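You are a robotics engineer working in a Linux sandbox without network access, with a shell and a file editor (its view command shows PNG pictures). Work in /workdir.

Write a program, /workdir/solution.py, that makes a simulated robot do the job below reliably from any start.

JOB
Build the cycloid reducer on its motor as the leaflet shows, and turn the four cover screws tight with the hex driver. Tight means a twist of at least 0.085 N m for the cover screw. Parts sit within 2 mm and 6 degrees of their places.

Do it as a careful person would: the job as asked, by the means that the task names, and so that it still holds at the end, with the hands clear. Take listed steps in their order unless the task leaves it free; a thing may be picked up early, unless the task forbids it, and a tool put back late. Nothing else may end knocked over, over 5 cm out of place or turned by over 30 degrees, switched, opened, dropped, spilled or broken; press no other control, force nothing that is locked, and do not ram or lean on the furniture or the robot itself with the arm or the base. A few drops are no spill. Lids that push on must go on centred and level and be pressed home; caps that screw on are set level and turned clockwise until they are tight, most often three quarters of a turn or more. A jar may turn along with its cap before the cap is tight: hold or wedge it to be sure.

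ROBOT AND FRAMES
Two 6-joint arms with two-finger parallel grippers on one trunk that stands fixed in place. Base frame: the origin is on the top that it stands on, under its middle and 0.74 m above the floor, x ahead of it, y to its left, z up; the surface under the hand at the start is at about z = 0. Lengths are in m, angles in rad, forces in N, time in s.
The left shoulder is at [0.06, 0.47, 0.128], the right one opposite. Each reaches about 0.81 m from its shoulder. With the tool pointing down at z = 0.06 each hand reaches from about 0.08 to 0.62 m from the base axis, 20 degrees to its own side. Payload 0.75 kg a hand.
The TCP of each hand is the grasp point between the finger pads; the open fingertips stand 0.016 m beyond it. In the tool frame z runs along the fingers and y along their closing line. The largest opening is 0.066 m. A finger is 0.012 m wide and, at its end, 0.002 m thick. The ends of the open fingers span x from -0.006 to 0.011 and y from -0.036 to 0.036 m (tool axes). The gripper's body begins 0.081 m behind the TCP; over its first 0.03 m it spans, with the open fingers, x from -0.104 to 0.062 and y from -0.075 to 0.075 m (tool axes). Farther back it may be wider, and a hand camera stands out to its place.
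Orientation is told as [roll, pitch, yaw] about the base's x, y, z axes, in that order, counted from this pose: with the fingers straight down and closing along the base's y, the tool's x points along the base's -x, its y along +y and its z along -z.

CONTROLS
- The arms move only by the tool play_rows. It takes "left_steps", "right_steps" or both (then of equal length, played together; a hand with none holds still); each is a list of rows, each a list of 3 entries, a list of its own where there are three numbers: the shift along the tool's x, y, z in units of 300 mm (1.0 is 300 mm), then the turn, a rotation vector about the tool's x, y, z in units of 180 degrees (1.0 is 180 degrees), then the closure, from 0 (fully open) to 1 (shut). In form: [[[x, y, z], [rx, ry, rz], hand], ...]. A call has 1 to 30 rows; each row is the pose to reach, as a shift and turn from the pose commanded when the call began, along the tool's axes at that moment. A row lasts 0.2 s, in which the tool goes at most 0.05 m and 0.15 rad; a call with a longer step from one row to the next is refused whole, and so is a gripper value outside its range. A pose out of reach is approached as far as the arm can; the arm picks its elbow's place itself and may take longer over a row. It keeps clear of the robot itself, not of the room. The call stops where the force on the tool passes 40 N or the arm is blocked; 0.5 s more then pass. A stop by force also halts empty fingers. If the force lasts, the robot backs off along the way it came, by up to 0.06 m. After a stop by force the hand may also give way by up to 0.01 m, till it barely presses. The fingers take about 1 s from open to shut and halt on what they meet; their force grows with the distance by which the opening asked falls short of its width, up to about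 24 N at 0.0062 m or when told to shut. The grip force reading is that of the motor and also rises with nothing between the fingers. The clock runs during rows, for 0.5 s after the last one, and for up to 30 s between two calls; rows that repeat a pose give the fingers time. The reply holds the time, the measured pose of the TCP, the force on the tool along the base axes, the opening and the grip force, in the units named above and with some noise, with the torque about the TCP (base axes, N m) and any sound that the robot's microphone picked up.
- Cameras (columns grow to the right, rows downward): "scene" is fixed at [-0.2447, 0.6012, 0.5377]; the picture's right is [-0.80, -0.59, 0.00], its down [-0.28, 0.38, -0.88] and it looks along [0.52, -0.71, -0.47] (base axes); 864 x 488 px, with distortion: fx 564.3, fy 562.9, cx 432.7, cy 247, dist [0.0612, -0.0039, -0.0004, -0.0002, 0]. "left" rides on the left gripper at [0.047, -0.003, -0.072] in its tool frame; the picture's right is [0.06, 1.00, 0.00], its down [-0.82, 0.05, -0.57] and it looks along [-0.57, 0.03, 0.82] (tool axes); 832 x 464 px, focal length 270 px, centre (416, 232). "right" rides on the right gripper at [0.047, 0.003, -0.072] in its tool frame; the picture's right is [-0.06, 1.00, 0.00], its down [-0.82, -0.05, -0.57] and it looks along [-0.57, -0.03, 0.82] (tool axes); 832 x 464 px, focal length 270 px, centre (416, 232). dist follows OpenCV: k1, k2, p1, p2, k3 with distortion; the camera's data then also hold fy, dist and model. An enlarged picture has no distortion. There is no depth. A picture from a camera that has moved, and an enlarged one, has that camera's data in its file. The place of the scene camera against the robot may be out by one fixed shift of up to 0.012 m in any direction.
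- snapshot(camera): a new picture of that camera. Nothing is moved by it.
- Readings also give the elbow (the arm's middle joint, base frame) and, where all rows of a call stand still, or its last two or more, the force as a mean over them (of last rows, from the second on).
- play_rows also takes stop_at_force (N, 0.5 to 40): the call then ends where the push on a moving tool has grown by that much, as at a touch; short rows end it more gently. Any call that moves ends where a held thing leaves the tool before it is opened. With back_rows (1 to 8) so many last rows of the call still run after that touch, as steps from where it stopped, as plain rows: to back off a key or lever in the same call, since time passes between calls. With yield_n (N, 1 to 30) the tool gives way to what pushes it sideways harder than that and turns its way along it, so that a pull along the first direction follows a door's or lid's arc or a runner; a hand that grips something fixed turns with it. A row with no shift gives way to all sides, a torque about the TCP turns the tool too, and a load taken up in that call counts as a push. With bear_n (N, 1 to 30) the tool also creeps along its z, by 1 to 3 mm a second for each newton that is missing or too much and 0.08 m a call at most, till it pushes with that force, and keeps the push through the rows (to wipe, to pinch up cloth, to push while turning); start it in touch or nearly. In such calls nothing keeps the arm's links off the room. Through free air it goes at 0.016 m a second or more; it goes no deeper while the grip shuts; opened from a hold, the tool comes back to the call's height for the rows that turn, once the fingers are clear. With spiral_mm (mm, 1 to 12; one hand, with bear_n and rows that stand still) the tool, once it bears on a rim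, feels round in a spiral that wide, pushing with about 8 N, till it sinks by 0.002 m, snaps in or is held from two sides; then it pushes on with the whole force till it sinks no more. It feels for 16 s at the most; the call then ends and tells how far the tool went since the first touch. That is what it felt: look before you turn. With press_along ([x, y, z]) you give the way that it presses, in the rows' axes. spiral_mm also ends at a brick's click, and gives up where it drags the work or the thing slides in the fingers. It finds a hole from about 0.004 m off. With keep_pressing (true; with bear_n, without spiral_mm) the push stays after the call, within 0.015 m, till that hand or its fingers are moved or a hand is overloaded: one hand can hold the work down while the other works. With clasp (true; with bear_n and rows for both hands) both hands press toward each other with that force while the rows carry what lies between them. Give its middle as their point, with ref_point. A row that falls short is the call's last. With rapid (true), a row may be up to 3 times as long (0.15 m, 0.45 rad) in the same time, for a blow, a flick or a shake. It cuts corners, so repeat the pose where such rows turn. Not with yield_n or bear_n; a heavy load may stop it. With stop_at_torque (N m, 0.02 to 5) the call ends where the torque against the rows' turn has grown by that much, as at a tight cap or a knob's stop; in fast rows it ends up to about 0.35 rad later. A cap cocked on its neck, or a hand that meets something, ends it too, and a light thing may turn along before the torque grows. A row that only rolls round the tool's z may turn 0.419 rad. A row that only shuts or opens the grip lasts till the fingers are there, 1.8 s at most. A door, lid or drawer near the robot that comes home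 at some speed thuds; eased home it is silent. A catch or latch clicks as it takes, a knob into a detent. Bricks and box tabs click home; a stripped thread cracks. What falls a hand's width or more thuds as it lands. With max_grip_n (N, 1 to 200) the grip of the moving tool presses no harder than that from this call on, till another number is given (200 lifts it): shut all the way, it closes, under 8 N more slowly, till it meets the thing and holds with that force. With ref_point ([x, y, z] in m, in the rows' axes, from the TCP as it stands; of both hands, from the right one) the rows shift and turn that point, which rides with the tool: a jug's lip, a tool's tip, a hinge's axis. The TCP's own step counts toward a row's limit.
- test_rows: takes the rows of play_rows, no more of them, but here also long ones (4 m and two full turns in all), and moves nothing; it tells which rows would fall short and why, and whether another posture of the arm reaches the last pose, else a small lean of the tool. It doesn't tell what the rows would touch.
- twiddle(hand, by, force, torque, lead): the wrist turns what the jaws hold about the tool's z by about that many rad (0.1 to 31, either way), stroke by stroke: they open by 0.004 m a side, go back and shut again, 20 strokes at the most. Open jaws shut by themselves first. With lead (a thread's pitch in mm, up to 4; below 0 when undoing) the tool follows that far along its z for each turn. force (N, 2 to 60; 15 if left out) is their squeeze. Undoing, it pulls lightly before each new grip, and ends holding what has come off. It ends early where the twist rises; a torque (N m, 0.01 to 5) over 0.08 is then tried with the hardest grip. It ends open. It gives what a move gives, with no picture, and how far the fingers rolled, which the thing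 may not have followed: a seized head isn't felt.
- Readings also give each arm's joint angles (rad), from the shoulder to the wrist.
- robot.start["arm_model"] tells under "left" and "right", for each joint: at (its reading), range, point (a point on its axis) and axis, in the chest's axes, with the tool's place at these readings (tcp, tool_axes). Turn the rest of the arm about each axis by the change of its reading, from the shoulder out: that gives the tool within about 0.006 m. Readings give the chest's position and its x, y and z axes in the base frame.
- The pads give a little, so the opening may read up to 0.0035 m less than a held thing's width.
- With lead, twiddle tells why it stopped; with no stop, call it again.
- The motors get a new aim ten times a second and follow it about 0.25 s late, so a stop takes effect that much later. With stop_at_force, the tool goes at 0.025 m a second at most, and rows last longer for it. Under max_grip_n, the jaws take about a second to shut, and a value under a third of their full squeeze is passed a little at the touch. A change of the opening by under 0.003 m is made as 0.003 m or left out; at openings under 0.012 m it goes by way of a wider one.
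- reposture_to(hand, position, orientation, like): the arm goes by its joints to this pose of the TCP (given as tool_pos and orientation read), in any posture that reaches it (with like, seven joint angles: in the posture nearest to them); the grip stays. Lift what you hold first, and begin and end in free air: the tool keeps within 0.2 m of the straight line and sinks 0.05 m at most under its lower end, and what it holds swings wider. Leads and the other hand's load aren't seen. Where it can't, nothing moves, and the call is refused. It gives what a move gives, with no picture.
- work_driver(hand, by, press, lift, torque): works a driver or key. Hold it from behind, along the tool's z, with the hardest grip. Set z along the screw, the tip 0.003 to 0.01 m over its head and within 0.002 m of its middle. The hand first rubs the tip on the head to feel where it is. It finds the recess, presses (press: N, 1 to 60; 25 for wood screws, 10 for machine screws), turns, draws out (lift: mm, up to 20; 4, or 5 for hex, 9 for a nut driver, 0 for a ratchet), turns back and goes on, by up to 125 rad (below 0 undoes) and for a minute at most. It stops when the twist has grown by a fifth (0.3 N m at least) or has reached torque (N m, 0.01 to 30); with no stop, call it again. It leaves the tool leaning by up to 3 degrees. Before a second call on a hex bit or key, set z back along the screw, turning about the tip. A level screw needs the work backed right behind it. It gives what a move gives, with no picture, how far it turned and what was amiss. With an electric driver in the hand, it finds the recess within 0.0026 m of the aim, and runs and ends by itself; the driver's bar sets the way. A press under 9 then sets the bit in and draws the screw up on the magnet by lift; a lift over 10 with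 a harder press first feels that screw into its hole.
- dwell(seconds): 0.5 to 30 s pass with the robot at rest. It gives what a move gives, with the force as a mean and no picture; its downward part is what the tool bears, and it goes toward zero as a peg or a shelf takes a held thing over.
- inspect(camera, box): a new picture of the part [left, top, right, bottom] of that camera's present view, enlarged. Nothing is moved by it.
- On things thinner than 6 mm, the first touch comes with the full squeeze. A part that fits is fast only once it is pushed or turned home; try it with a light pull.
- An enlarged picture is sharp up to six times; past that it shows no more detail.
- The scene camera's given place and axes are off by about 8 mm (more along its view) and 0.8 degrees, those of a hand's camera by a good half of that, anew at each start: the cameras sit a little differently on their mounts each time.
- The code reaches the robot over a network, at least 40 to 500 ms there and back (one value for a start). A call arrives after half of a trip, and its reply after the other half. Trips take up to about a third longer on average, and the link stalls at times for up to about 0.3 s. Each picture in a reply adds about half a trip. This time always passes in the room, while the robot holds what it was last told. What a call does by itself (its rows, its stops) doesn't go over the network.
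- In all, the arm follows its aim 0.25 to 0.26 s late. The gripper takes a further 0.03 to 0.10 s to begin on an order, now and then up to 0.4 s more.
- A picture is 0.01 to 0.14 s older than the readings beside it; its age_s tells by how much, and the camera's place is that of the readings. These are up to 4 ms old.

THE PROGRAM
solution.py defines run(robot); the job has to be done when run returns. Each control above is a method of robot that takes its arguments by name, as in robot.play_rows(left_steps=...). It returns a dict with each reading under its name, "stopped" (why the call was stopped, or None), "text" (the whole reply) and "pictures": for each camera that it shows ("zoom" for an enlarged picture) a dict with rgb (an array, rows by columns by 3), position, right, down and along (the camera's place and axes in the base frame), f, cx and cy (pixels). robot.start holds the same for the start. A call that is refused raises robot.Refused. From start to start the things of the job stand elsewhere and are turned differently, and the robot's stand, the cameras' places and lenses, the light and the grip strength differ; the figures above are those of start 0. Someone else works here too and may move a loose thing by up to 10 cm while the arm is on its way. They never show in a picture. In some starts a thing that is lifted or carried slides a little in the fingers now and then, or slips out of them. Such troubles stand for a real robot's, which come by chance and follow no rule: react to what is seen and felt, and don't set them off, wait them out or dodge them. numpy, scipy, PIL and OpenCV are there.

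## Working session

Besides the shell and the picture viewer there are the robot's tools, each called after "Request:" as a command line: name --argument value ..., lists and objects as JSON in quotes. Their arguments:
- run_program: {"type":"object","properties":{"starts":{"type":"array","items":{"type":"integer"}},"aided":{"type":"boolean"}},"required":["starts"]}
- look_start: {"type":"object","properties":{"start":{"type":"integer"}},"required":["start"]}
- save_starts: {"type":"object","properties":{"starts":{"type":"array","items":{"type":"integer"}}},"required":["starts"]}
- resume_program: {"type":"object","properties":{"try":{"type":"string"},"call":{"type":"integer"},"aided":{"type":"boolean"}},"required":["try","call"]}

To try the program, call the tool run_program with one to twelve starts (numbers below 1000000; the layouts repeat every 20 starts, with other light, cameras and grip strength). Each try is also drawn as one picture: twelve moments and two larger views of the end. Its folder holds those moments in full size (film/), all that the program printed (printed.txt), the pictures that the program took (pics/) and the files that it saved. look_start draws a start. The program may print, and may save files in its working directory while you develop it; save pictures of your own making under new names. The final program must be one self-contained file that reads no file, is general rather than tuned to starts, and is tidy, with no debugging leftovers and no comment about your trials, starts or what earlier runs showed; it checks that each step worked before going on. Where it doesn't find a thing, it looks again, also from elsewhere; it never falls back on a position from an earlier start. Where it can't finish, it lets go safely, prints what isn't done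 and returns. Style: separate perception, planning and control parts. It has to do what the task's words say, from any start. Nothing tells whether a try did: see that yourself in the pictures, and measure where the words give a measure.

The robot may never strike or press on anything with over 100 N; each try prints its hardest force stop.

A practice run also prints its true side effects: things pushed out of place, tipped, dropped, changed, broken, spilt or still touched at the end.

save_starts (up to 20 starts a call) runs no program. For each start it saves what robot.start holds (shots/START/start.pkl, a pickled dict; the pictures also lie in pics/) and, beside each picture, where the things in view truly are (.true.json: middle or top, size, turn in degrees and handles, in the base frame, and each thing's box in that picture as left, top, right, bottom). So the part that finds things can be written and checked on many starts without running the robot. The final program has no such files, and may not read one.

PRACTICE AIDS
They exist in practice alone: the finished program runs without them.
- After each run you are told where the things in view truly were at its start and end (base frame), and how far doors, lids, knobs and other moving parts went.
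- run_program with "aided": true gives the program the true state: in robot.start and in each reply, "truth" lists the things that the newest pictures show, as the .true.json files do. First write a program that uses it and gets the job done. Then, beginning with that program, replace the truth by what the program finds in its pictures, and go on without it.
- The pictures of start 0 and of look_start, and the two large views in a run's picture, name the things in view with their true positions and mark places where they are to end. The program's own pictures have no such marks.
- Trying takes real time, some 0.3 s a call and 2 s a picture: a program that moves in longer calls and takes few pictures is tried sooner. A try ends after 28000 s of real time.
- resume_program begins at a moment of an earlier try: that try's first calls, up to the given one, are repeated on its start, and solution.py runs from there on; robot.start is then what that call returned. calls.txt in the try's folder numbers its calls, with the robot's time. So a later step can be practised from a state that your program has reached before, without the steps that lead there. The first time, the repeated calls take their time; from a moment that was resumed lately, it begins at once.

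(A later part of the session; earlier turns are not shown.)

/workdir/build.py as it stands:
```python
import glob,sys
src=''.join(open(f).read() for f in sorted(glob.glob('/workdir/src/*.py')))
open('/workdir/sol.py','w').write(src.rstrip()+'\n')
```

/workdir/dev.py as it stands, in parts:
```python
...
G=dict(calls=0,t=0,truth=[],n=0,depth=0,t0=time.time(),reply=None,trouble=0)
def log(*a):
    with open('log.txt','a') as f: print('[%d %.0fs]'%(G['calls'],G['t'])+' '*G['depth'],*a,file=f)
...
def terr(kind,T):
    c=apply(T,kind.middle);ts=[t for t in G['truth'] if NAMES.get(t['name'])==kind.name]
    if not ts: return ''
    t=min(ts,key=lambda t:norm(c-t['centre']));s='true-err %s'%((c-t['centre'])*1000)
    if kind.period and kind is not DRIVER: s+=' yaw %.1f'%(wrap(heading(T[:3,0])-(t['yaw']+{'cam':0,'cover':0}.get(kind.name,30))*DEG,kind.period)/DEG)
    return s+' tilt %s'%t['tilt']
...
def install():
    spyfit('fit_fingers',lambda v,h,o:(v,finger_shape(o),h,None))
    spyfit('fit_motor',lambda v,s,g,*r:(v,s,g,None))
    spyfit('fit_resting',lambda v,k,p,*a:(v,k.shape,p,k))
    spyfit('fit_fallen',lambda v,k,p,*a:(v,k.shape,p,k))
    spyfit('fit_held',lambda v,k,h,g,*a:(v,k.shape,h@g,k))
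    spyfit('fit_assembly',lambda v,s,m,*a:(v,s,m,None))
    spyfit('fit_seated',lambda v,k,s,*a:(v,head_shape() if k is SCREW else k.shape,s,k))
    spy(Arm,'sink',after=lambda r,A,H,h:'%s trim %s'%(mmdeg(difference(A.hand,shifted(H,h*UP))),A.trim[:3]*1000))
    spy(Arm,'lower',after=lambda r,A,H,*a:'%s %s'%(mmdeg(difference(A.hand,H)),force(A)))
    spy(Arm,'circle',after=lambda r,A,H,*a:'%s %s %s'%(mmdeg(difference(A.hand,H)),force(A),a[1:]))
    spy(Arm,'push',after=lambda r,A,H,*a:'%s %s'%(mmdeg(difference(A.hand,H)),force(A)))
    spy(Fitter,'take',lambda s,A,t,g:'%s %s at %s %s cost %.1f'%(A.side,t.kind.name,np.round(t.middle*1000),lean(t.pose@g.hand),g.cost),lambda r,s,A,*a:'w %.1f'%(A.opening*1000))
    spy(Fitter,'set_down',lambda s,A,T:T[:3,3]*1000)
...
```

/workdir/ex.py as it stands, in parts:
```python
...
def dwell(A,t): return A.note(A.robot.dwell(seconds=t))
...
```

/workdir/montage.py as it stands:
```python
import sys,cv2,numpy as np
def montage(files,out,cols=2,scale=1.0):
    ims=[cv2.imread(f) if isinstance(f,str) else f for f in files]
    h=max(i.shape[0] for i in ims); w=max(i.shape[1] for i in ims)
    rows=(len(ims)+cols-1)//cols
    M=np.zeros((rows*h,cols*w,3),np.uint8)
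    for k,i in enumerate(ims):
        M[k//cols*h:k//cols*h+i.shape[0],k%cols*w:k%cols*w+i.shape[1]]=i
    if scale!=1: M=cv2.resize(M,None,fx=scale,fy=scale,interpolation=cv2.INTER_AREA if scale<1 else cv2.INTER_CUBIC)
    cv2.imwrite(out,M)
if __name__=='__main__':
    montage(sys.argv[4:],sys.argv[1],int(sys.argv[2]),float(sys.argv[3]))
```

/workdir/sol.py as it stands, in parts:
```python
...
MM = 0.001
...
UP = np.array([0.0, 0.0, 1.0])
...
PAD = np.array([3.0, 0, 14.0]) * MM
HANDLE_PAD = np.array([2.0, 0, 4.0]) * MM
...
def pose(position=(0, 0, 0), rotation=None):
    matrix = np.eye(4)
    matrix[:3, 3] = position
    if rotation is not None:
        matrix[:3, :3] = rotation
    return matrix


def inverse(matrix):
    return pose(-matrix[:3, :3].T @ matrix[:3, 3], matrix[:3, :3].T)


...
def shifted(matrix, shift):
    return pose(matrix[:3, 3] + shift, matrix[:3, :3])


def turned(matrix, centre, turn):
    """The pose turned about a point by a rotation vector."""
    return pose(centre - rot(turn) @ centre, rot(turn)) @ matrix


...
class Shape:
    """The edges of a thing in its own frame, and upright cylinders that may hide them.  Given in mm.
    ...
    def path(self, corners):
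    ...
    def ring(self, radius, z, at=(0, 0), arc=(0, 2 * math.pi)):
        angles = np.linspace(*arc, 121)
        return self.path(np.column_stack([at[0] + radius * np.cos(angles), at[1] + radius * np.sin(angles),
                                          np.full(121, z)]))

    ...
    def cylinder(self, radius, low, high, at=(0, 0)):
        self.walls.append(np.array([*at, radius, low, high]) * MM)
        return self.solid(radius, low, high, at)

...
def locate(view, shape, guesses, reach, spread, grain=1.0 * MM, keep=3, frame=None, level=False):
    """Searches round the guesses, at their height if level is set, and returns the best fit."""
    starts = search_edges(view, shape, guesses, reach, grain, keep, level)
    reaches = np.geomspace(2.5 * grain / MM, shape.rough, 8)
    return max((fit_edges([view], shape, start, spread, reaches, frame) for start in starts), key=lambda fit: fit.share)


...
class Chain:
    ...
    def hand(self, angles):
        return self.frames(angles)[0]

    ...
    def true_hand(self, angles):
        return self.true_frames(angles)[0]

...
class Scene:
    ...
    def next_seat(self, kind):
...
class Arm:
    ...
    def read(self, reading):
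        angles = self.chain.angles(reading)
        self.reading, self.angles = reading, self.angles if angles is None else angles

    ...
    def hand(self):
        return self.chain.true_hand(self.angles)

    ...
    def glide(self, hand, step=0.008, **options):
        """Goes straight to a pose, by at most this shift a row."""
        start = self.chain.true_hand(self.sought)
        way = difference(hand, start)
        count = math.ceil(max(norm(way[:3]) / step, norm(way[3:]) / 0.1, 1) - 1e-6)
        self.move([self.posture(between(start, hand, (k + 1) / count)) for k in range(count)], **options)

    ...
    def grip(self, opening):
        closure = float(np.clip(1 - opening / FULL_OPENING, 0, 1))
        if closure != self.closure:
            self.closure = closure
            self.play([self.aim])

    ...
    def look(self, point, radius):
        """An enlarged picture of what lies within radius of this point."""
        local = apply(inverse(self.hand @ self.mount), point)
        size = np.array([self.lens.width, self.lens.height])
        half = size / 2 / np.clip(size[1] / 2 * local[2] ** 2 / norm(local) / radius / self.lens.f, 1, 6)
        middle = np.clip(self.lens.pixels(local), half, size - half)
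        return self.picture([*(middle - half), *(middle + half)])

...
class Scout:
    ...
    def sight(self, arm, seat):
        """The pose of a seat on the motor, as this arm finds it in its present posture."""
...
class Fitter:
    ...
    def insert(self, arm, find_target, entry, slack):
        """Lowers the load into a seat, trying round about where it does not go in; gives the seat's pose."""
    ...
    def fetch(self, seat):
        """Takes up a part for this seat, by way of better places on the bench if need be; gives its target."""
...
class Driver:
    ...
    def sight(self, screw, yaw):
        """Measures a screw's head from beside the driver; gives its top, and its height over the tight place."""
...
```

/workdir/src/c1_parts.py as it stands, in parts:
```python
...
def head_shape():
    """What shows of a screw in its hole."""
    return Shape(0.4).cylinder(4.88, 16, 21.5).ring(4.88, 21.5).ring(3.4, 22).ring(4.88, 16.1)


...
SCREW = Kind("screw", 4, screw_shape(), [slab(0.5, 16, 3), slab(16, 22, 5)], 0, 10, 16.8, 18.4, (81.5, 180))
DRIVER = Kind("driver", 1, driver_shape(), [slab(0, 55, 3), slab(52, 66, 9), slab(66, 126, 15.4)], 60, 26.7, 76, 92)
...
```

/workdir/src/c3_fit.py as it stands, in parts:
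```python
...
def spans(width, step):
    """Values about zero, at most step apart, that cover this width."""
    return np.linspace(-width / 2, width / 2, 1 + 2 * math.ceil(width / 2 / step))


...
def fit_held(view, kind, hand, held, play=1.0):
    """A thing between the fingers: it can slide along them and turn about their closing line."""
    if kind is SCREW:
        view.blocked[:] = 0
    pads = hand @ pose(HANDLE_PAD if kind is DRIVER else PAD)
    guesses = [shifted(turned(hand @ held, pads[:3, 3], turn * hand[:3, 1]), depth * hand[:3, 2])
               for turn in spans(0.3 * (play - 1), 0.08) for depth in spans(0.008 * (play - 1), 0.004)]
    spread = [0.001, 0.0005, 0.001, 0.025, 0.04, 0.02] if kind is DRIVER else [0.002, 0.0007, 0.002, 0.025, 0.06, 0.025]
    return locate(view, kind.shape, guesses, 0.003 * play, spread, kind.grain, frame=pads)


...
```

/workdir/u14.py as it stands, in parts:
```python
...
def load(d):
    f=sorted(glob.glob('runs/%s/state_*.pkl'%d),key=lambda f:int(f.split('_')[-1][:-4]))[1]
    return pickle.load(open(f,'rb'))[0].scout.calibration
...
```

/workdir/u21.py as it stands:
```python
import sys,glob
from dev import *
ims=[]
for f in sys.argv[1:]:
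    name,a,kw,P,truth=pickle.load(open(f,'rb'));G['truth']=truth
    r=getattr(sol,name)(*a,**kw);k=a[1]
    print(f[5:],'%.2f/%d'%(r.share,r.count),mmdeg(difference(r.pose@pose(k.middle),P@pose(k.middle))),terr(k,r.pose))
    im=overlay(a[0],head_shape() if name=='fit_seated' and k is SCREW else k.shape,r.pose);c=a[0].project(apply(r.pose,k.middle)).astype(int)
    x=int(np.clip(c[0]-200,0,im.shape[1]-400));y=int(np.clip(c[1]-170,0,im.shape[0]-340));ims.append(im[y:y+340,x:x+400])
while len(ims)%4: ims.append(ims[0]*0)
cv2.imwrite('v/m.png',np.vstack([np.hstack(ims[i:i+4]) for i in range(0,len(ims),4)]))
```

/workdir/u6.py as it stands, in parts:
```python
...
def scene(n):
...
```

View /workdir/v/m.png

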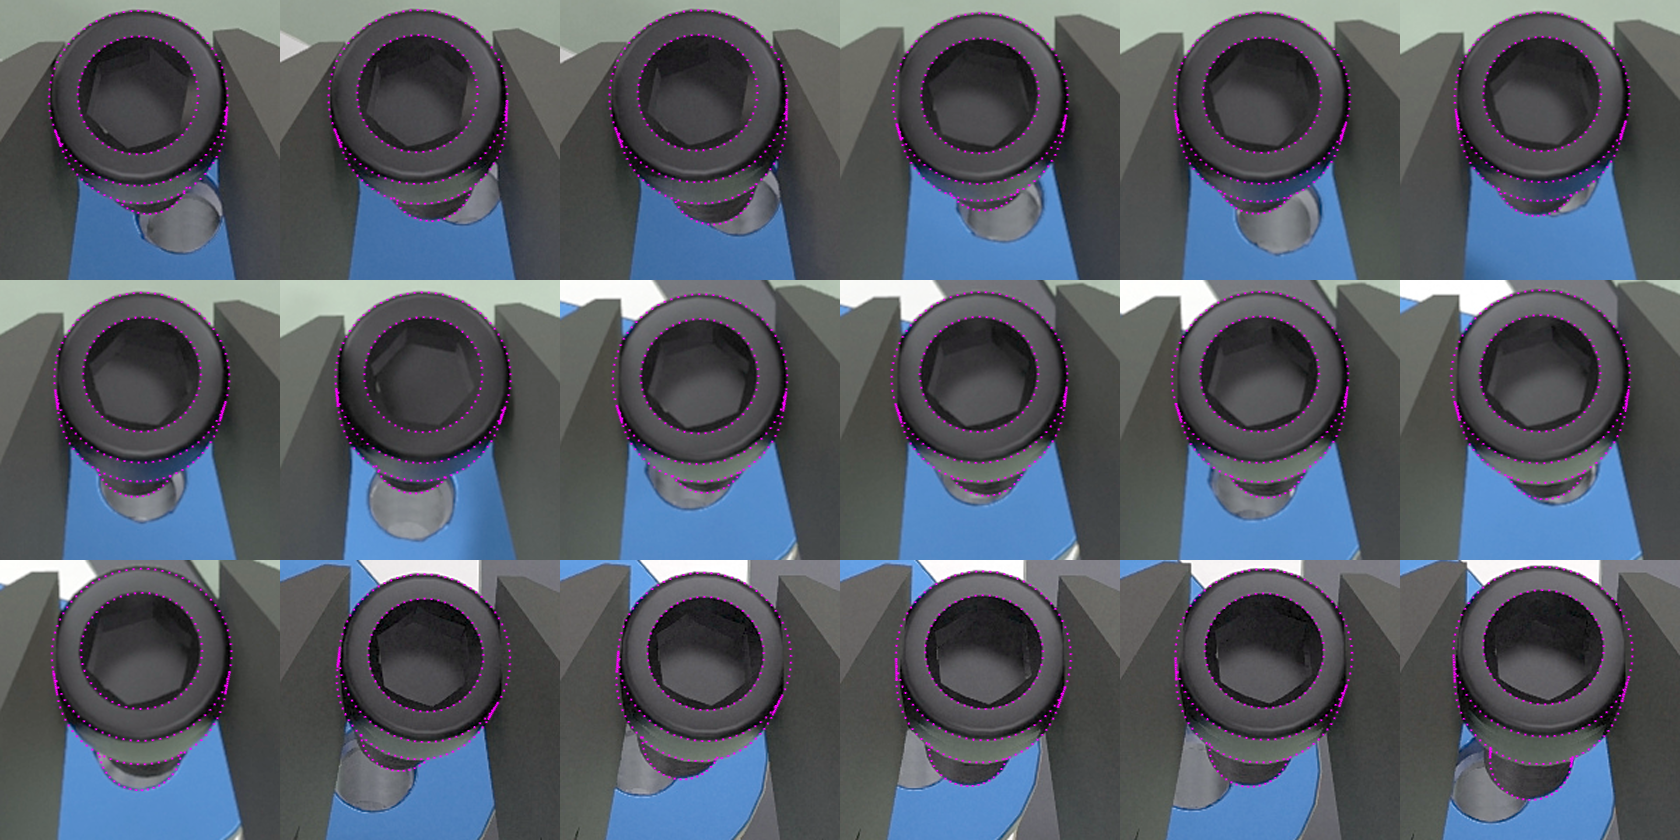

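```bash
cd /workdir; cat > ed.py <<'E'
def sub(f,a,b,n=1):
    f='/workdir/src/'+f if not f.startswith('/') else f
    s=open(f).read(); assert a in s,(f,a); open(f,'w').write(s.replace(a,b,n))
E
python3 - <<'E'
from ed import sub
sub('c1_parts.py','''    return Shape(0.4).cylinder(4.88, 16, 21.5).ring(4.88, 21.5).ring(3.4, 22).ring(4.88, 16.1)
''','''    return Shape(0.4).cylinder(4.9, 16.2, 21.4).ring(4.9, 21.4).ring(3.28, 22).ring(4.9, 16.2)


def held_screw_shape():
    """What shows of a screw from as near as the fingers hold it."""
    return head_shape().cylinder(2.75, 0.5, 16).ring(2.75, 0.5)
''')
sub('c3_fit.py','''    if kind is SCREW:
        view.blocked[:] = 0
    pads = hand @ pose(HANDLE_PAD if kind is DRIVER else PAD)
''','''    pads = hand @ pose(HANDLE_PAD if kind is DRIVER else PAD)
''')
sub('c3_fit.py','''    return locate(view, kind.shape, guesses, 0.003 * play, spread, kind.grain, frame=pads)
''','''    if kind is SCREW:
        view.blocked[:] = 0
        guesses = [turned(guess, pads[:3, 3], turn * hand[:3, 1]) for guess in guesses for turn in spans(0.1, 0.05)]
        return locate(view, held_screw_shape(), guesses, 0.003 * play, spread, 0.3 * MM, 6, pads)
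    return locate(view, kind.shape, guesses, 0.003 * play, spread, kind.grain, frame=pads)
''')
sub('/workdir/dev.py',"lambda v,k,h,g,*a:(v,k.shape,h@g,k)","lambda v,k,h,g,*a:(v,held_screw_shape() if k is SCREW else k.shape,h@g,k)")
E
python3 build.py; python3 u21.py 2>&1 | tail -1; python3 - <<'E'
from dev import *
import glob
for f in sorted(glob.glob('runs/046_start7/fits/*_held*.pkl')):
    n,a,k,P,G['truth']=pickle.load(open(f,'rb'));r=fit_held(*a[:4]);print(f[-18:-15],'%.2f'%r.share,terr(SCREW,r.pose),end=' | ')
E
```

```text
ValueError: need at least one array to concatenate
088 0.93 true-err [-4.  -3.1 -1.4] tilt 3 | 093 0.95 true-err [-3.5 -3.2 -0.8] tilt 0 | 095 0.97 true-err [-4.1 -3.  -0.7] tilt 1 | 097 0.97 true-err [-3.8 -3.3 -0.5] tilt 0 | 102 0.96 true-err [-3.5 -3.4 -1.3] tilt 1 | 109 0.93 true-err [-4.7 -1.9 -1.1] tilt 2 | 111 0.93 true-err [-4.8 -2.6 -0.8] tilt 2 | 113 0.96 true-err [-5.  -2.5 -1.2] tilt 3 | 115 0.95 true-err [-4.4 -2.2 -1.8] tilt 2 | 117 0.94 true-err [-4.6 -1.5 -2. ] tilt 3 | 126 0.88 true-err [-4.2 -2.6 -0.5] tilt 3 | 128 0.89 true-err [-4.4 -3.3 -0.7] tilt 1 | 130 0.80 true-err [-3.5 -3.1 -0.6] tilt 1 | 132 0.83 true-err [-3.8 -2.4 -0.5] tilt 1 | 134 0.86 true-err [-3.5 -3.2 -0.8] tilt 1 | 136 0.82 true-err [-3.5 -3.  -0.1] tilt 2 | 
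```

Request:
resume_program --try "044_start7" --call 526 --aided true

```text
start 7: the program ran to its end; ended at 987 s after 184 calls; force stops 0; side effects: none; picture: runs/047_start7/film.png
truly, at the start (base frame, m): ring roller middle [0.289, 0.204, 0.008], turned 95.0 degrees; ring roller middle [0.105, 0.031, 0.008], turned 150.0 degrees; ring roller middle [0.254, 0.285, 0.008], turned 132.0 degrees; ring roller middle [0.25, 0.156, 0.008], turned -78.0 degrees; ring roller middle [0.198, -0.041, 0.008], turned 46.0 degrees; ring roller middle [0.399, 0.146, 0.008], turned -45.0 degrees; ring roller middle [0.218, 0.205, 0.008], turned -95.0 degrees; eccentric cam middle [0.174, 0.303, 0.009], turned 152.0 degrees; cycloid disc middle [0.36, 0.274, 0.009], turned -89.0 degrees; output flange middle [0.18, 0.121, 0.025], turned -137.0 degrees; output bearing middle [0.403, -0.097, 0.006], turned -155.0 degrees; reducer cover middle [0.366, -0.41, 0.01], turned -76.0 degrees; cover screw middle [0.342, -0.152, 0.004], turned 65.0 degrees; cover screw middle [0.145, -0.05, 0.004], turned -11.0 degrees; cover screw middle [0.451, -0.193, 0.004], turned 16.0 degrees; cover screw middle [0.262, -0.106, 0.004], turned -166.0 degrees
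truly, at the end (base frame, m): ring roller middle [0.301, 0.06, 0.068], turned 87.0 degrees; ring roller middle [0.32, -0.024, 0.068], turned 120.0 degrees; ring roller middle [0.285, -0.007, 0.068], turned 114.0 degrees; ring roller middle [0.339, 0.06, 0.068], turned -78.0 degrees; ring roller middle [0.354, -0.007, 0.068], turned 14.0 degrees; ring roller middle [0.363, 0.03, 0.068], turned -66.0 degrees; ring roller middle [0.277, 0.03, 0.068], turned -97.0 degrees; cycloid disc middle [0.32, 0.018, 0.069], turned -91.0 degrees; output flange middle [0.321, 0.021, 0.088], turned -152.0 degrees; output bearing middle [0.322, 0.022, 0.09], turned -156.0 degrees; reducer cover middle [0.32, 0.021, 0.108], turned 1.0 degrees; cover screw middle [0.376, -0.028, 0.104], turned 124.0 degrees; cover screw middle [0.145, -0.05, 0.004], turned -11.0 degrees; cover screw middle [0.451, -0.193, 0.004], turned 16.0 degrees; cover screw middle [0.262, -0.106, 0.004], turned -166.0 degrees; stubby hex driver middle [0.285, -0.205, 0.067], turned -90.0 degrees
Trying again, since the screw is not on its seat
Trying again, since the screw is not where it was seen
Trying again, since no way to bring the screw to its seat
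Trying again, since no way to bring the screw to its seat
Trying again, since the screw is not under the fingers
Trying again, since no way to bring the screw to its seat
stopped by dev
calls 710 sim 987 real 249 troubles 6
```

```bash
cd /workdir; cut -c1-170 runs/047_start7/log.txt | head -60; ls runs/047_start7/fits | grep jpg | head -30 | tr '\n' ' '
```

```text
[526 0s] fit ===== screw 0
[529 744s]  086_fallen_screw 0.97/183 [ 0.2  1.1 -1.  -0.  -0.   4.9] true-err [-4.  -2.3 -0.5] tilt 81 0.1s
[529 744s]  take right screw at [ 338. -154.    5.] lean 40 cost 0.0
[532 751s]   087_resting_screw 0.98/100 [-0.1 -0.4 -0.6 -0.  -0.  -0.1] true-err [-4.1 -2.7 -0.1] tilt 81 0.0s
[535 754s]   sink -> [-0.1 -0.3  0.5 -0.1  0.  -0.3] trim [-0.6  0.1  0. ]
[540 760s]   lower -> [ 0.5  0.4  0.4  0.2 -0.1 -0.3] F[0.7, -0.8, 6.2]
[542 762s]  take -> w 8.7
[543 768s]  insert right lean 42
[544 768s]   088_held_screw 0.94/203 [ 0.4 -0.2 -0.8 -1.7 -0.8 -0.1] true-err [-4.7 -2.6 -1.3] tilt 3 0.1s
[545 768s]   089_assembly 0.58/479 [-0.5 -0.4  0.4 -0.2  0.6  0. ]  0.4s
[548 772s]   sink -> [-0.2  0.3 -0.7  0.  -0.   0.2] trim [ 0.5 -0.8 -0. ]
[552 776s]   lower -> [ 0.5 -0.2  1.   0.   0.1 -0.3] F[0.6, 1.1, 4.1]
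[556 780s]  090_seated_screw 0.28/189 [-0.1  0.1  4.9 -0.2  0.   0. ] true-err [-8.1 -6.7 -2.9] tilt 19 0.1s
[556 780s] TROUBLE Trouble('the screw is not on its seat')
[585 816s] find_parts -> {'screw': 4}
[585 816s] fit ===== screw 0
[588 824s]  091_fallen_screw 0.52/167 [  -1.2   -8.1   -8.8   92.4   49.8 -119.6] true-err [ -8.6 -15.3 -15.7] tilt 19 0.1s
[588 824s] TROUBLE Trouble('the screw is not where it was seen')
[614 853s] find_parts -> {'screw': 4}
[614 853s] fit ===== screw 0
[617 862s]  092_fallen_screw 0.63/101 [  4.4   2.7   3.8 -45.2 173.7  -0. ] true-err [-3.1 -4.5 -3.1] tilt 19 0.1s
[617 862s] TROUBLE Trouble('no way to bring the screw to its seat')
[643 892s] find_parts -> {'screw': 4}
[643 892s] fit ===== screw 0
[646 900s]  093_fallen_screw 0.92/86 [ -4.5  -1.2   2.3   0.   -0.  180. ] true-err [-7.6 -5.7 -0.8] tilt 19 0.1s
[646 900s] TROUBLE Trouble('no way to bring the screw to its seat')
[672 930s] find_parts -> {'screw': 4}
[672 930s] fit ===== screw 0
[675 939s]  094_fallen_screw 0.63/163 [  -3.5   -0.5   -4.4 -111.8   26.6   87.4] true-err [-11.1  -6.2  -5.2] tilt 19 0.1s
[675 939s]  take right screw at [365. -34.  99.] lean 40 cost 0.0
[678 943s]   095_resting_screw 0.40/98 [-1.   0.3  2.9  0.   0.   1.7] true-err [-12.2  -5.9  -2.4] tilt 19 0.0s
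[678 943s] TROUBLE Trouble('the screw is not under the fingers')
[706 976s] find_parts -> {'screw': 4}
[706 976s] fit ===== screw 0
[710 987s]  096_fallen_screw 0.92/76 [ 3.6  2.   6.4 65.1 73.9 -0. ] true-err [-7.5 -4.2  1.2] tilt 19 0.1s
[710 987s] TROUBLE Trouble('no way to bring the screw to its seat')
086_fallen_screw.jpg 087_resting_screw.jpg 088_held_screw.jpg 089_assembly.jpg 090_seated_screw.jpg 091_fallen_screw.jpg 092_fallen_screw.jpg 093_fallen_screw.jpg 094_fallen_screw.jpg 095_resting_screw.jpg 096_fallen_screw.jpg 
```

```bash
cd /workdir; D=runs/047_start7/fits; python3 montage.py v/m.png 2 0.8 $D/089*.jpg $D/090*.jpg $D/091*.jpg $D/095*.jpg; python3 - <<'E'
from dev import *
import glob
for f in sorted(glob.glob('runs/047_start7/fits/*.pkl'))[2:6]:
    n,a,k,P,tr=pickle.load(open(f,'rb'));print(f[-22:],[(t['name'][-6:],t['centre'],t['tilt']) for t in tr if t['name'] in('reducer cover','output flange') or 'screw' in t['name']])
E
sed -n 548,557p runs/047_start7/calls.txt
```

```text
its/088_held_screw.pkl [('flange', [0.32, 0.02, 0.086], 0), (' cover', [0.32, 0.021, 0.096], 0), (' screw', [0.371, -0.03, 0.123], 3), (' screw', [0.145, -0.05, 0.004], 81), (' screw', [0.451, -0.193, 0.004], 81), (' screw', [0.262, -0.106, 0.004], 81)]
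/fits/089_assembly.pkl [('flange', [0.32, 0.02, 0.086], 0), (' cover', [0.32, 0.021, 0.096], 0), (' screw', [0.371, -0.03, 0.123], 3), (' screw', [0.145, -0.05, 0.004], 81), (' screw', [0.451, -0.193, 0.004], 81), (' screw', [0.262, -0.106, 0.004], 81)]
s/090_seated_screw.pkl [('flange', [0.321, 0.021, 0.088], 7), (' cover', [0.321, 0.021, 0.107], 19), (' screw', [0.376, -0.028, 0.102], 19), (' screw', [0.145, -0.05, 0.004], 81), (' screw', [0.451, -0.193, 0.004], 81), (' screw', [0.262, -0.106, 0.004], 81)]
s/091_fallen_screw.pkl [('flange', [0.321, 0.021, 0.088], 8), (' cover', [0.32, 0.021, 0.108], 19), (' screw', [0.376, -0.028, 0.104], 19), (' screw', [0.145, -0.05, 0.004], 81), (' screw', [0.451, -0.193, 0.004], 81), (' screw', [0.262, -0.106, 0.004], 81)]
548 771.5 s play_rows
549 772.7 s play_rows
550 773.8 s play_rows
551 775.0 s play_rows
552 776.0 s play_rows
553 776.7 s play_rows
554 777.9 s play_rows
555 779.5 s play_rows
556 779.5 s inspect
557 781.2 s play_rows
```

View /workdir/v/m.png

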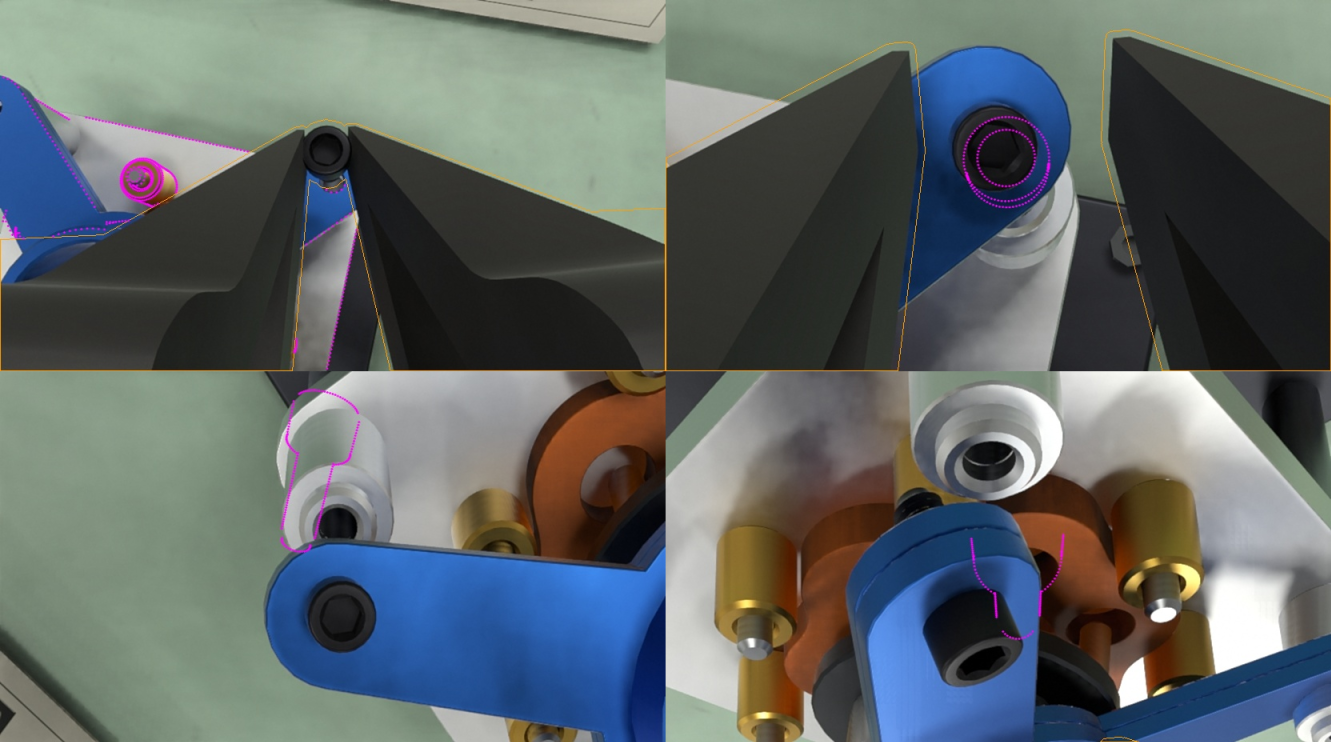

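```bash
cd /workdir; cat > solution.py <<'E'
def run(robot):
    s=robot.start;print({k:s[k] for k in s if k.startswith('right') and 'joint' not in k});print(s['text'][-200:])
    def show(r): print([(t['name'][-6:],t['centre'],t['tilt']) for t in r['truth'] if t['name'] in('reducer cover','output flange') or 'screw' in t['name'] and t['centre'][2]>.05])
    show(robot.inspect(camera='right',box=[277,70,555,225]))
    r=robot.snapshot(camera='scene');show(r)
    r=robot.dwell(seconds=1);print(r['right_grip_width'],r['right_force'])
    show(robot.inspect(camera='right',box=[277,70,555,225]))
E
```

```text
(no output)
```

Request:
resume_program --try "047_start7" --call 554 --aided true

```text
start 7: the program ran to its end; ended at 780 s after 4 calls; force stops 0; side effects: none; picture: runs/048_start7/film.png
truly, at the start (base frame, m): ring roller middle [0.289, 0.204, 0.008], turned 95.0 degrees; ring roller middle [0.105, 0.031, 0.008], turned 150.0 degrees; ring roller middle [0.254, 0.285, 0.008], turned 132.0 degrees; ring roller middle [0.25, 0.156, 0.008], turned -78.0 degrees; ring roller middle [0.198, -0.041, 0.008], turned 46.0 degrees; ring roller middle [0.399, 0.146, 0.008], turned -45.0 degrees; ring roller middle [0.218, 0.205, 0.008], turned -95.0 degrees; eccentric cam middle [0.174, 0.303, 0.009], turned 152.0 degrees; cycloid disc middle [0.36, 0.274, 0.009], turned -89.0 degrees; output flange middle [0.18, 0.121, 0.025], turned -137.0 degrees; output bearing middle [0.403, -0.097, 0.006], turned -155.0 degrees; reducer cover middle [0.366, -0.41, 0.01], turned -76.0 degrees; cover screw middle [0.342, -0.152, 0.004], turned 65.0 degrees; cover screw middle [0.145, -0.05, 0.004], turned -11.0 degrees; cover screw middle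 [0.451, -0.193, 0.004], turned 16.0 degrees; cover screw middle [0.262, -0.106, 0.004], turned -166.0 degrees
truly, at the end (base frame, m): ring roller middle [0.301, 0.06, 0.068], turned 87.0 degrees; ring roller middle [0.32, -0.024, 0.068], turned 120.0 degrees; ring roller middle [0.285, -0.007, 0.068], turned 114.0 degrees; ring roller middle [0.339, 0.06, 0.068], turned -78.0 degrees; ring roller middle [0.354, -0.007, 0.068], turned 14.0 degrees; ring roller middle [0.363, 0.03, 0.068], turned -66.0 degrees; ring roller middle [0.277, 0.03, 0.068], turned -97.0 degrees; cycloid disc middle [0.32, 0.018, 0.069], turned -91.0 degrees; output flange middle [0.321, 0.021, 0.088], turned -152.0 degrees; output bearing middle [0.322, 0.022, 0.09], turned -155.0 degrees; reducer cover middle [0.321, 0.021, 0.107], turned 1.0 degrees; cover screw middle [0.376, -0.028, 0.103], turned 124.0 degrees; cover screw middle [0.145, -0.05, 0.004], turned -11.0 degrees; cover screw middle [0.451, -0.193, 0.004], turned 16.0 degrees; cover screw middle [0.262, -0.106, 0.004], turned -166.0 degrees; stubby hex driver middle [0.285, -0.205, 0.067], turned -90.0 degrees
{'right_tool_pos': [0.3579, -0.0332, 0.1221], 'right_orientation': [-0.113, 0.698, -2.96], 'right_force': [0.4, 0.4, 3.0], 'right_mean force': [0.36, 0.12, 2.63], 'right_torque': [-0.18, -0.06, -0.1], 'right_grip_width': 0.0177, 'right_gripper_force': 0.0, 'right_elbow': [0.1228, -0.3299, 0.3929]}
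elbow: [0.1228, -0.3299, 0.3929]
right joints allow a turn about the tool's z of: [4.712, -1.222]
chest position: [-0.0, 0.0001, 0.1281]
chest axes: [[1.0, 0.0, 0.0], [0.0, 1.0, 0.0], [0.0, 0.0, 1.0]]
[('flange', [0.321, 0.021, 0.087], 6), (' cover', [0.321, 0.021, 0.106], 18), (' screw', [0.377, -0.027, 0.097], 18)]
[('flange', [0.321, 0.021, 0.087], 6), (' cover', [0.321, 0.021, 0.106], 18), (' screw', [0.377, -0.027, 0.097], 18)]
0.0177 [-0.1, -0.3, 2.9]
[('flange', [0.321, 0.021, 0.088], 8), (' cover', [0.321, 0.021, 0.107], 19), (' screw', [0.376, -0.028, 0.103], 19)]
```

```bash
cd /workdir; cat > solution.py <<'E'
def run(robot):
    s=robot.start;print({k:s[k] for k in s if k.startswith('right') and 'joint' not in k})
    def show(r): print([(t['name'][-6:],t['centre'],t['tilt'],t['yaw']) for t in r['truth'] if t['name'] in('reducer cover','output flange') or 'screw' in t['name'] and t['centre'][2]>.05])
    show(robot.inspect(camera='right',box=[277,70,555,225]))
    r=robot.dwell(seconds=2);print(r['right_grip_width'],r['right_force'])
    show(robot.inspect(camera='right',box=[277,70,555,225]))
    r=robot.play_rows(right_steps=[[[0,0,0],[0,0,0],1-.0177/.066]]);print(r['right_grip_width'],r['right_force'],r['right_tool_pos'],r['text'][:200])
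    show(robot.inspect(camera='right',box=[277,70,555,225]))
    r=robot.dwell(seconds=2)
    show(robot.inspect(camera='right',box=[277,70,555,225]))
E
```

```text
(no output)
```

Request:
resume_program --try "047_start7" --call 553 --aided true

```text
start 7: the program ran to its end; ended at 783 s after 7 calls; force stops 0; side effects: none; picture: runs/049_start7/film.png
truly, at the start (base frame, m): ring roller middle [0.289, 0.204, 0.008], turned 95.0 degrees; ring roller middle [0.105, 0.031, 0.008], turned 150.0 degrees; ring roller middle [0.254, 0.285, 0.008], turned 132.0 degrees; ring roller middle [0.25, 0.156, 0.008], turned -78.0 degrees; ring roller middle [0.198, -0.041, 0.008], turned 46.0 degrees; ring roller middle [0.399, 0.146, 0.008], turned -45.0 degrees; ring roller middle [0.218, 0.205, 0.008], turned -95.0 degrees; eccentric cam middle [0.174, 0.303, 0.009], turned 152.0 degrees; cycloid disc middle [0.36, 0.274, 0.009], turned -89.0 degrees; output flange middle [0.18, 0.121, 0.025], turned -137.0 degrees; output bearing middle [0.403, -0.097, 0.006], turned -155.0 degrees; reducer cover middle [0.366, -0.41, 0.01], turned -76.0 degrees; cover screw middle [0.342, -0.152, 0.004], turned 65.0 degrees; cover screw middle [0.145, -0.05, 0.004], turned -11.0 degrees; cover screw middle [0.451, -0.193, 0.004], turned 16.0 degrees; cover screw middle [0.262, -0.106, 0.004], turned -166.0 degrees
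truly, at the end (base frame, m): ring roller middle [0.301, 0.06, 0.068], turned 82.0 degrees; ring roller middle [0.32, -0.024, 0.068], turned 120.0 degrees; ring roller middle [0.285, -0.007, 0.068], turned 114.0 degrees; ring roller middle [0.339, 0.06, 0.068], turned -78.0 degrees; ring roller middle [0.354, -0.007, 0.068], turned 14.0 degrees; ring roller middle [0.363, 0.03, 0.068], turned -66.0 degrees; ring roller middle [0.277, 0.03, 0.068], turned -98.0 degrees; cycloid disc middle [0.32, 0.018, 0.069], turned -91.0 degrees; output flange middle [0.32, 0.02, 0.086], turned -149.0 degrees; output bearing middle [0.32, 0.02, 0.088], turned -154.0 degrees; reducer cover middle [0.32, 0.02, 0.096], turned 0.0 degrees; cover screw middle [0.372, -0.032, 0.094], turned -161.0 degrees; cover screw middle [0.145, -0.05, 0.004], turned -11.0 degrees; cover screw middle [0.451, -0.193, 0.004], turned 16.0 degrees; cover screw middle [0.262, -0.106, 0.004], turned -166.0 degrees; stubby hex driver middle [0.285, -0.205, 0.067], turned -90.0 degrees
{'right_tool_pos': [0.3554, -0.0345, 0.1121], 'right_orientation': [-0.094, 0.682, -2.943], 'right_force': [0.3, 0.7, -0.8], 'right_torque': [0.09, 0.09, 0.01], 'right_grip_width': 0.0087, 'right_gripper_force': 22.8, 'right_elbow': [0.1241, -0.327, 0.3911]}
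[('flange', [0.32, 0.02, 0.086], 0, -149.0), (' cover', [0.32, 0.02, 0.096], 0, 0.0), (' screw', [0.372, -0.031, 0.098], 0, 175.0)]
0.0087 [0.0, -0.2, -1.2]
[('flange', [0.32, 0.02, 0.086], 0, -149.0), (' cover', [0.32, 0.02, 0.096], 0, 0.0), (' screw', [0.372, -0.031, 0.098], 0, 175.0)]
0.0177 [0.9, 1.1, -0.3] [0.3558, -0.0345, 0.1127] time: 780.5
left_tool_pos: [0.3025, 0.4444, 0.3211]
left_orientation: [0.019, -0.016, -0.005]
left_force: [-0.7, 0.0, -0.3]
left_mean force: [0.06, 0.03, 0.13]
left_torque: [-0.02, -0.02, 0.02]
left_g
[('flange', [0.32, 0.02, 0.086], 0, -149.0), (' cover', [0.32, 0.02, 0.096], 0, 0.0), (' screw', [0.372, -0.032, 0.094], 0, -161.0)]
[('flange', [0.32, 0.02, 0.086], 0, -149.0), (' cover', [0.32, 0.02, 0.096], 0, 0.0), (' screw', [0.372, -0.032, 0.094], 0, -161.0)]
```

```bash
cd /workdir; cat > solution.py <<'E'
def run(robot):
    def show(r): print([(t['name'][-6:],t['centre'],t['tilt'],t['yaw']) for t in r['truth'] if t['name'] in('reducer cover',) or 'screw' in t['name'] and t['centre'][2]>.05])
    def go(z,c,n=1):
        r=robot.play_rows(right_steps=[[[-z*0.63/.3*(k+1)/n*S,0,z*0.776/.3*(k+1)/n],[0,0,0],c] for k in range(n)]);print(r['time'],r['right_grip_width'],r['right_force'],r['right_tool_pos'],r['stopped'],end=' ')
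        show(robot.inspect(camera='right',box=[277,70,555,225]))
    S=1
    O=1-.0177/.066
    go(0,O)
    go(0.004,O,4);go(0,1);go(-0.005,1,4);go(0,O)
E
```

```text
(no output)
```

Request:
resume_program --try "047_start7" --call 553 --aided true

```text
start 7: the program ran to its end; ended at 783 s after 10 calls; force stops 0; side effects: cy cover is still touched; picture: runs/050_start7/film.png
truly, at the start (base frame, m): ring roller middle [0.289, 0.204, 0.008], turned 95.0 degrees; ring roller middle [0.105, 0.031, 0.008], turned 150.0 degrees; ring roller middle [0.254, 0.285, 0.008], turned 132.0 degrees; ring roller middle [0.25, 0.156, 0.008], turned -78.0 degrees; ring roller middle [0.198, -0.041, 0.008], turned 46.0 degrees; ring roller middle [0.399, 0.146, 0.008], turned -45.0 degrees; ring roller middle [0.218, 0.205, 0.008], turned -95.0 degrees; eccentric cam middle [0.174, 0.303, 0.009], turned 152.0 degrees; cycloid disc middle [0.36, 0.274, 0.009], turned -89.0 degrees; output flange middle [0.18, 0.121, 0.025], turned -137.0 degrees; output bearing middle [0.403, -0.097, 0.006], turned -155.0 degrees; reducer cover middle [0.366, -0.41, 0.01], turned -76.0 degrees; cover screw middle [0.342, -0.152, 0.004], turned 65.0 degrees; cover screw middle [0.145, -0.05, 0.004], turned -11.0 degrees; cover screw middle [0.451, -0.193, 0.004], turned 16.0 degrees; cover screw middle [0.262, -0.106, 0.004], turned -166.0 degrees
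truly, at the end (base frame, m): ring roller middle [0.301, 0.06, 0.068], turned 87.0 degrees; ring roller middle [0.32, -0.024, 0.068], turned 120.0 degrees; ring roller middle [0.285, -0.007, 0.068], turned 114.0 degrees; ring roller middle [0.339, 0.06, 0.068], turned -78.0 degrees; ring roller middle [0.354, -0.007, 0.068], turned 14.0 degrees; ring roller middle [0.363, 0.03, 0.068], turned -66.0 degrees; ring roller middle [0.277, 0.03, 0.068], turned -97.0 degrees; cycloid disc middle [0.32, 0.018, 0.069], turned -91.0 degrees; output flange middle [0.321, 0.021, 0.088], turned -153.0 degrees; output bearing middle [0.322, 0.023, 0.09], turned -156.0 degrees; reducer cover middle [0.319, 0.022, 0.107], turned 2.0 degrees; cover screw middle [0.375, -0.025, 0.107], turned 119.0 degrees; cover screw middle [0.145, -0.05, 0.004], turned -11.0 degrees; cover screw middle [0.451, -0.193, 0.004], turned 16.0 degrees; cover screw middle [0.262, -0.106, 0.004], turned -166.0 degrees; stubby hex driver middle [0.285, -0.205, 0.067], turned -90.0 degrees
777.9 0.0177 [0.1, 0.7, 3.0] [0.3577, -0.0332, 0.1223] None [(' cover', [0.321, 0.021, 0.106], 18, 1.0), (' screw', [0.377, -0.027, 0.097], 18, 125.0)]
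779.4 0.0167 [-1.9, -1.2, 8.2] [0.3569, -0.0323, 0.1197] None [(' cover', [0.321, 0.021, 0.107], 19, 1.0), (' screw', [0.376, -0.028, 0.103], 19, 124.0)]
780.5 0.0089 [-4.4, -4.8, 7.4] [0.3549, -0.0309, 0.1205] None [(' cover', [0.32, 0.021, 0.108], 19, 1.0), (' screw', [0.375, -0.027, 0.105], 18, 117.0)]
782.0 0.0089 [0.1, 0.9, 2.7] [0.3549, -0.0309, 0.1215] None [(' cover', [0.32, 0.022, 0.108], 19, 2.0), (' screw', [0.375, -0.027, 0.106], 18, 117.0)]
783.0 0.0181 [-1.0, -0.7, 5.0] [0.356, -0.0329, 0.1226] None [(' cover', [0.319, 0.022, 0.107], 19, 2.0), (' screw', [0.375, -0.025, 0.107], 19, 119.0)]
```

```bash
cd /workdir; cat > solution.py <<'E'
import sys,os; sys.path.insert(0,'/workdir')
import dev
from dev import *
def body(job):
    F=job.fitter;seat=job.scene.next_seat(SCREW)._replace(drop=0.0)
    arm,place=F.fetch(seat);thing=arm.load
    target=F.insert(arm,lambda:job.scout.sight(arm,place),0.010,0.003)
    H=target@inverse(arm.held);rng=np.random.default_rng(1)
    def tr():
        arm.look(thing.middle,0.03);t=G['truth']
        s=[x for x in t if x['name']=='cover screw' and x['centre'][2]>.05][0];c=[x for x in t if x['name']=='reducer cover'][0]
        return 'z%.0f t%d y%d'%(s['centre'][2]*1000,s['tilt'],s['yaw']),c['tilt']
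    out=[]
    for k in range(60):
        h=-0.001 if k<25 else 0.004
        off=np.r_[rng.normal(0,0.0007,2),0]
        arm.glide(shifted(H,off+0.006*UP),0.002);a=tr()[0]
        arm.glide(shifted(H,off+h*UP),0.001);b=tr()[0];f=G['reply']['right_force']
        sought = arm.chain.true_hand(arm.sought)
        arm.glide(shifted(sought, max(arm.hand[2, 3] - sought[2, 3] - 0.0007, 0) * UP))
        arm.grip(0.0177);c,tilt=tr();log('CYCLE',k,h,a,'|',b,f,'|',c,tilt)
        if tilt>2: break
        arm.glide(shifted(H,0*UP),0.002);arm.grip(0)
def run(robot):
    dev.go(robot,state='/workdir/runs/044_start7/state_526.pkl',body=body)
E
```

```text
(no output)
```

Request:
resume_program --try "044_start7" --call 526 --aided true

```text
start 7: the program ran to its end; ended at 1193 s after 567 calls; force stops 0; side effects: cy screw1 is still touched; picture: runs/051_start7/film.png
truly, at the start (base frame, m): ring roller middle [0.289, 0.204, 0.008], turned 95.0 degrees; ring roller middle [0.105, 0.031, 0.008], turned 150.0 degrees; ring roller middle [0.254, 0.285, 0.008], turned 132.0 degrees; ring roller middle [0.25, 0.156, 0.008], turned -78.0 degrees; ring roller middle [0.198, -0.041, 0.008], turned 46.0 degrees; ring roller middle [0.399, 0.146, 0.008], turned -45.0 degrees; ring roller middle [0.218, 0.205, 0.008], turned -95.0 degrees; eccentric cam middle [0.174, 0.303, 0.009], turned 152.0 degrees; cycloid disc middle [0.36, 0.274, 0.009], turned -89.0 degrees; output flange middle [0.18, 0.121, 0.025], turned -137.0 degrees; output bearing middle [0.403, -0.097, 0.006], turned -155.0 degrees; reducer cover middle [0.366, -0.41, 0.01], turned -76.0 degrees; cover screw middle [0.342, -0.152, 0.004], turned 65.0 degrees; cover screw middle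 [0.145, -0.05, 0.004], turned -11.0 degrees; cover screw middle [0.451, -0.193, 0.004], turned 16.0 degrees; cover screw middle [0.262, -0.106, 0.004], turned -166.0 degrees
truly, at the end (base frame, m): ring roller middle [0.301, 0.06, 0.068], turned 82.0 degrees; ring roller middle [0.285, -0.007, 0.068], turned 114.0 degrees; ring roller middle [0.339, 0.06, 0.068], turned -78.0 degrees; ring roller middle [0.354, -0.007, 0.068], turned 14.0 degrees; ring roller middle [0.363, 0.03, 0.068], turned -66.0 degrees; ring roller middle [0.277, 0.03, 0.068], turned -98.0 degrees; cycloid disc middle [0.32, 0.018, 0.069], turned -91.0 degrees; output flange middle [0.32, 0.021, 0.086], turned -149.0 degrees; output bearing middle [0.32, 0.02, 0.088], turned -154.0 degrees; reducer cover middle [0.32, 0.021, 0.096], turned 0.0 degrees; cover screw middle [0.372, -0.032, 0.094], turned 115.0 degrees; cover screw middle [0.145, -0.05, 0.004], turned -11.0 degrees; cover screw middle [0.451, -0.193, 0.004], turned 16.0 degrees; cover screw middle [0.262, -0.106, 0.004], turned -166.0 degrees; stubby hex driver middle [0.285, -0.205, 0.067], turned -90.0 degrees; leaflet middle [0.579, 0.044, 0.133], turned -89.0 degrees
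calls 1093 sim 1193 real 601 troubles 0
```

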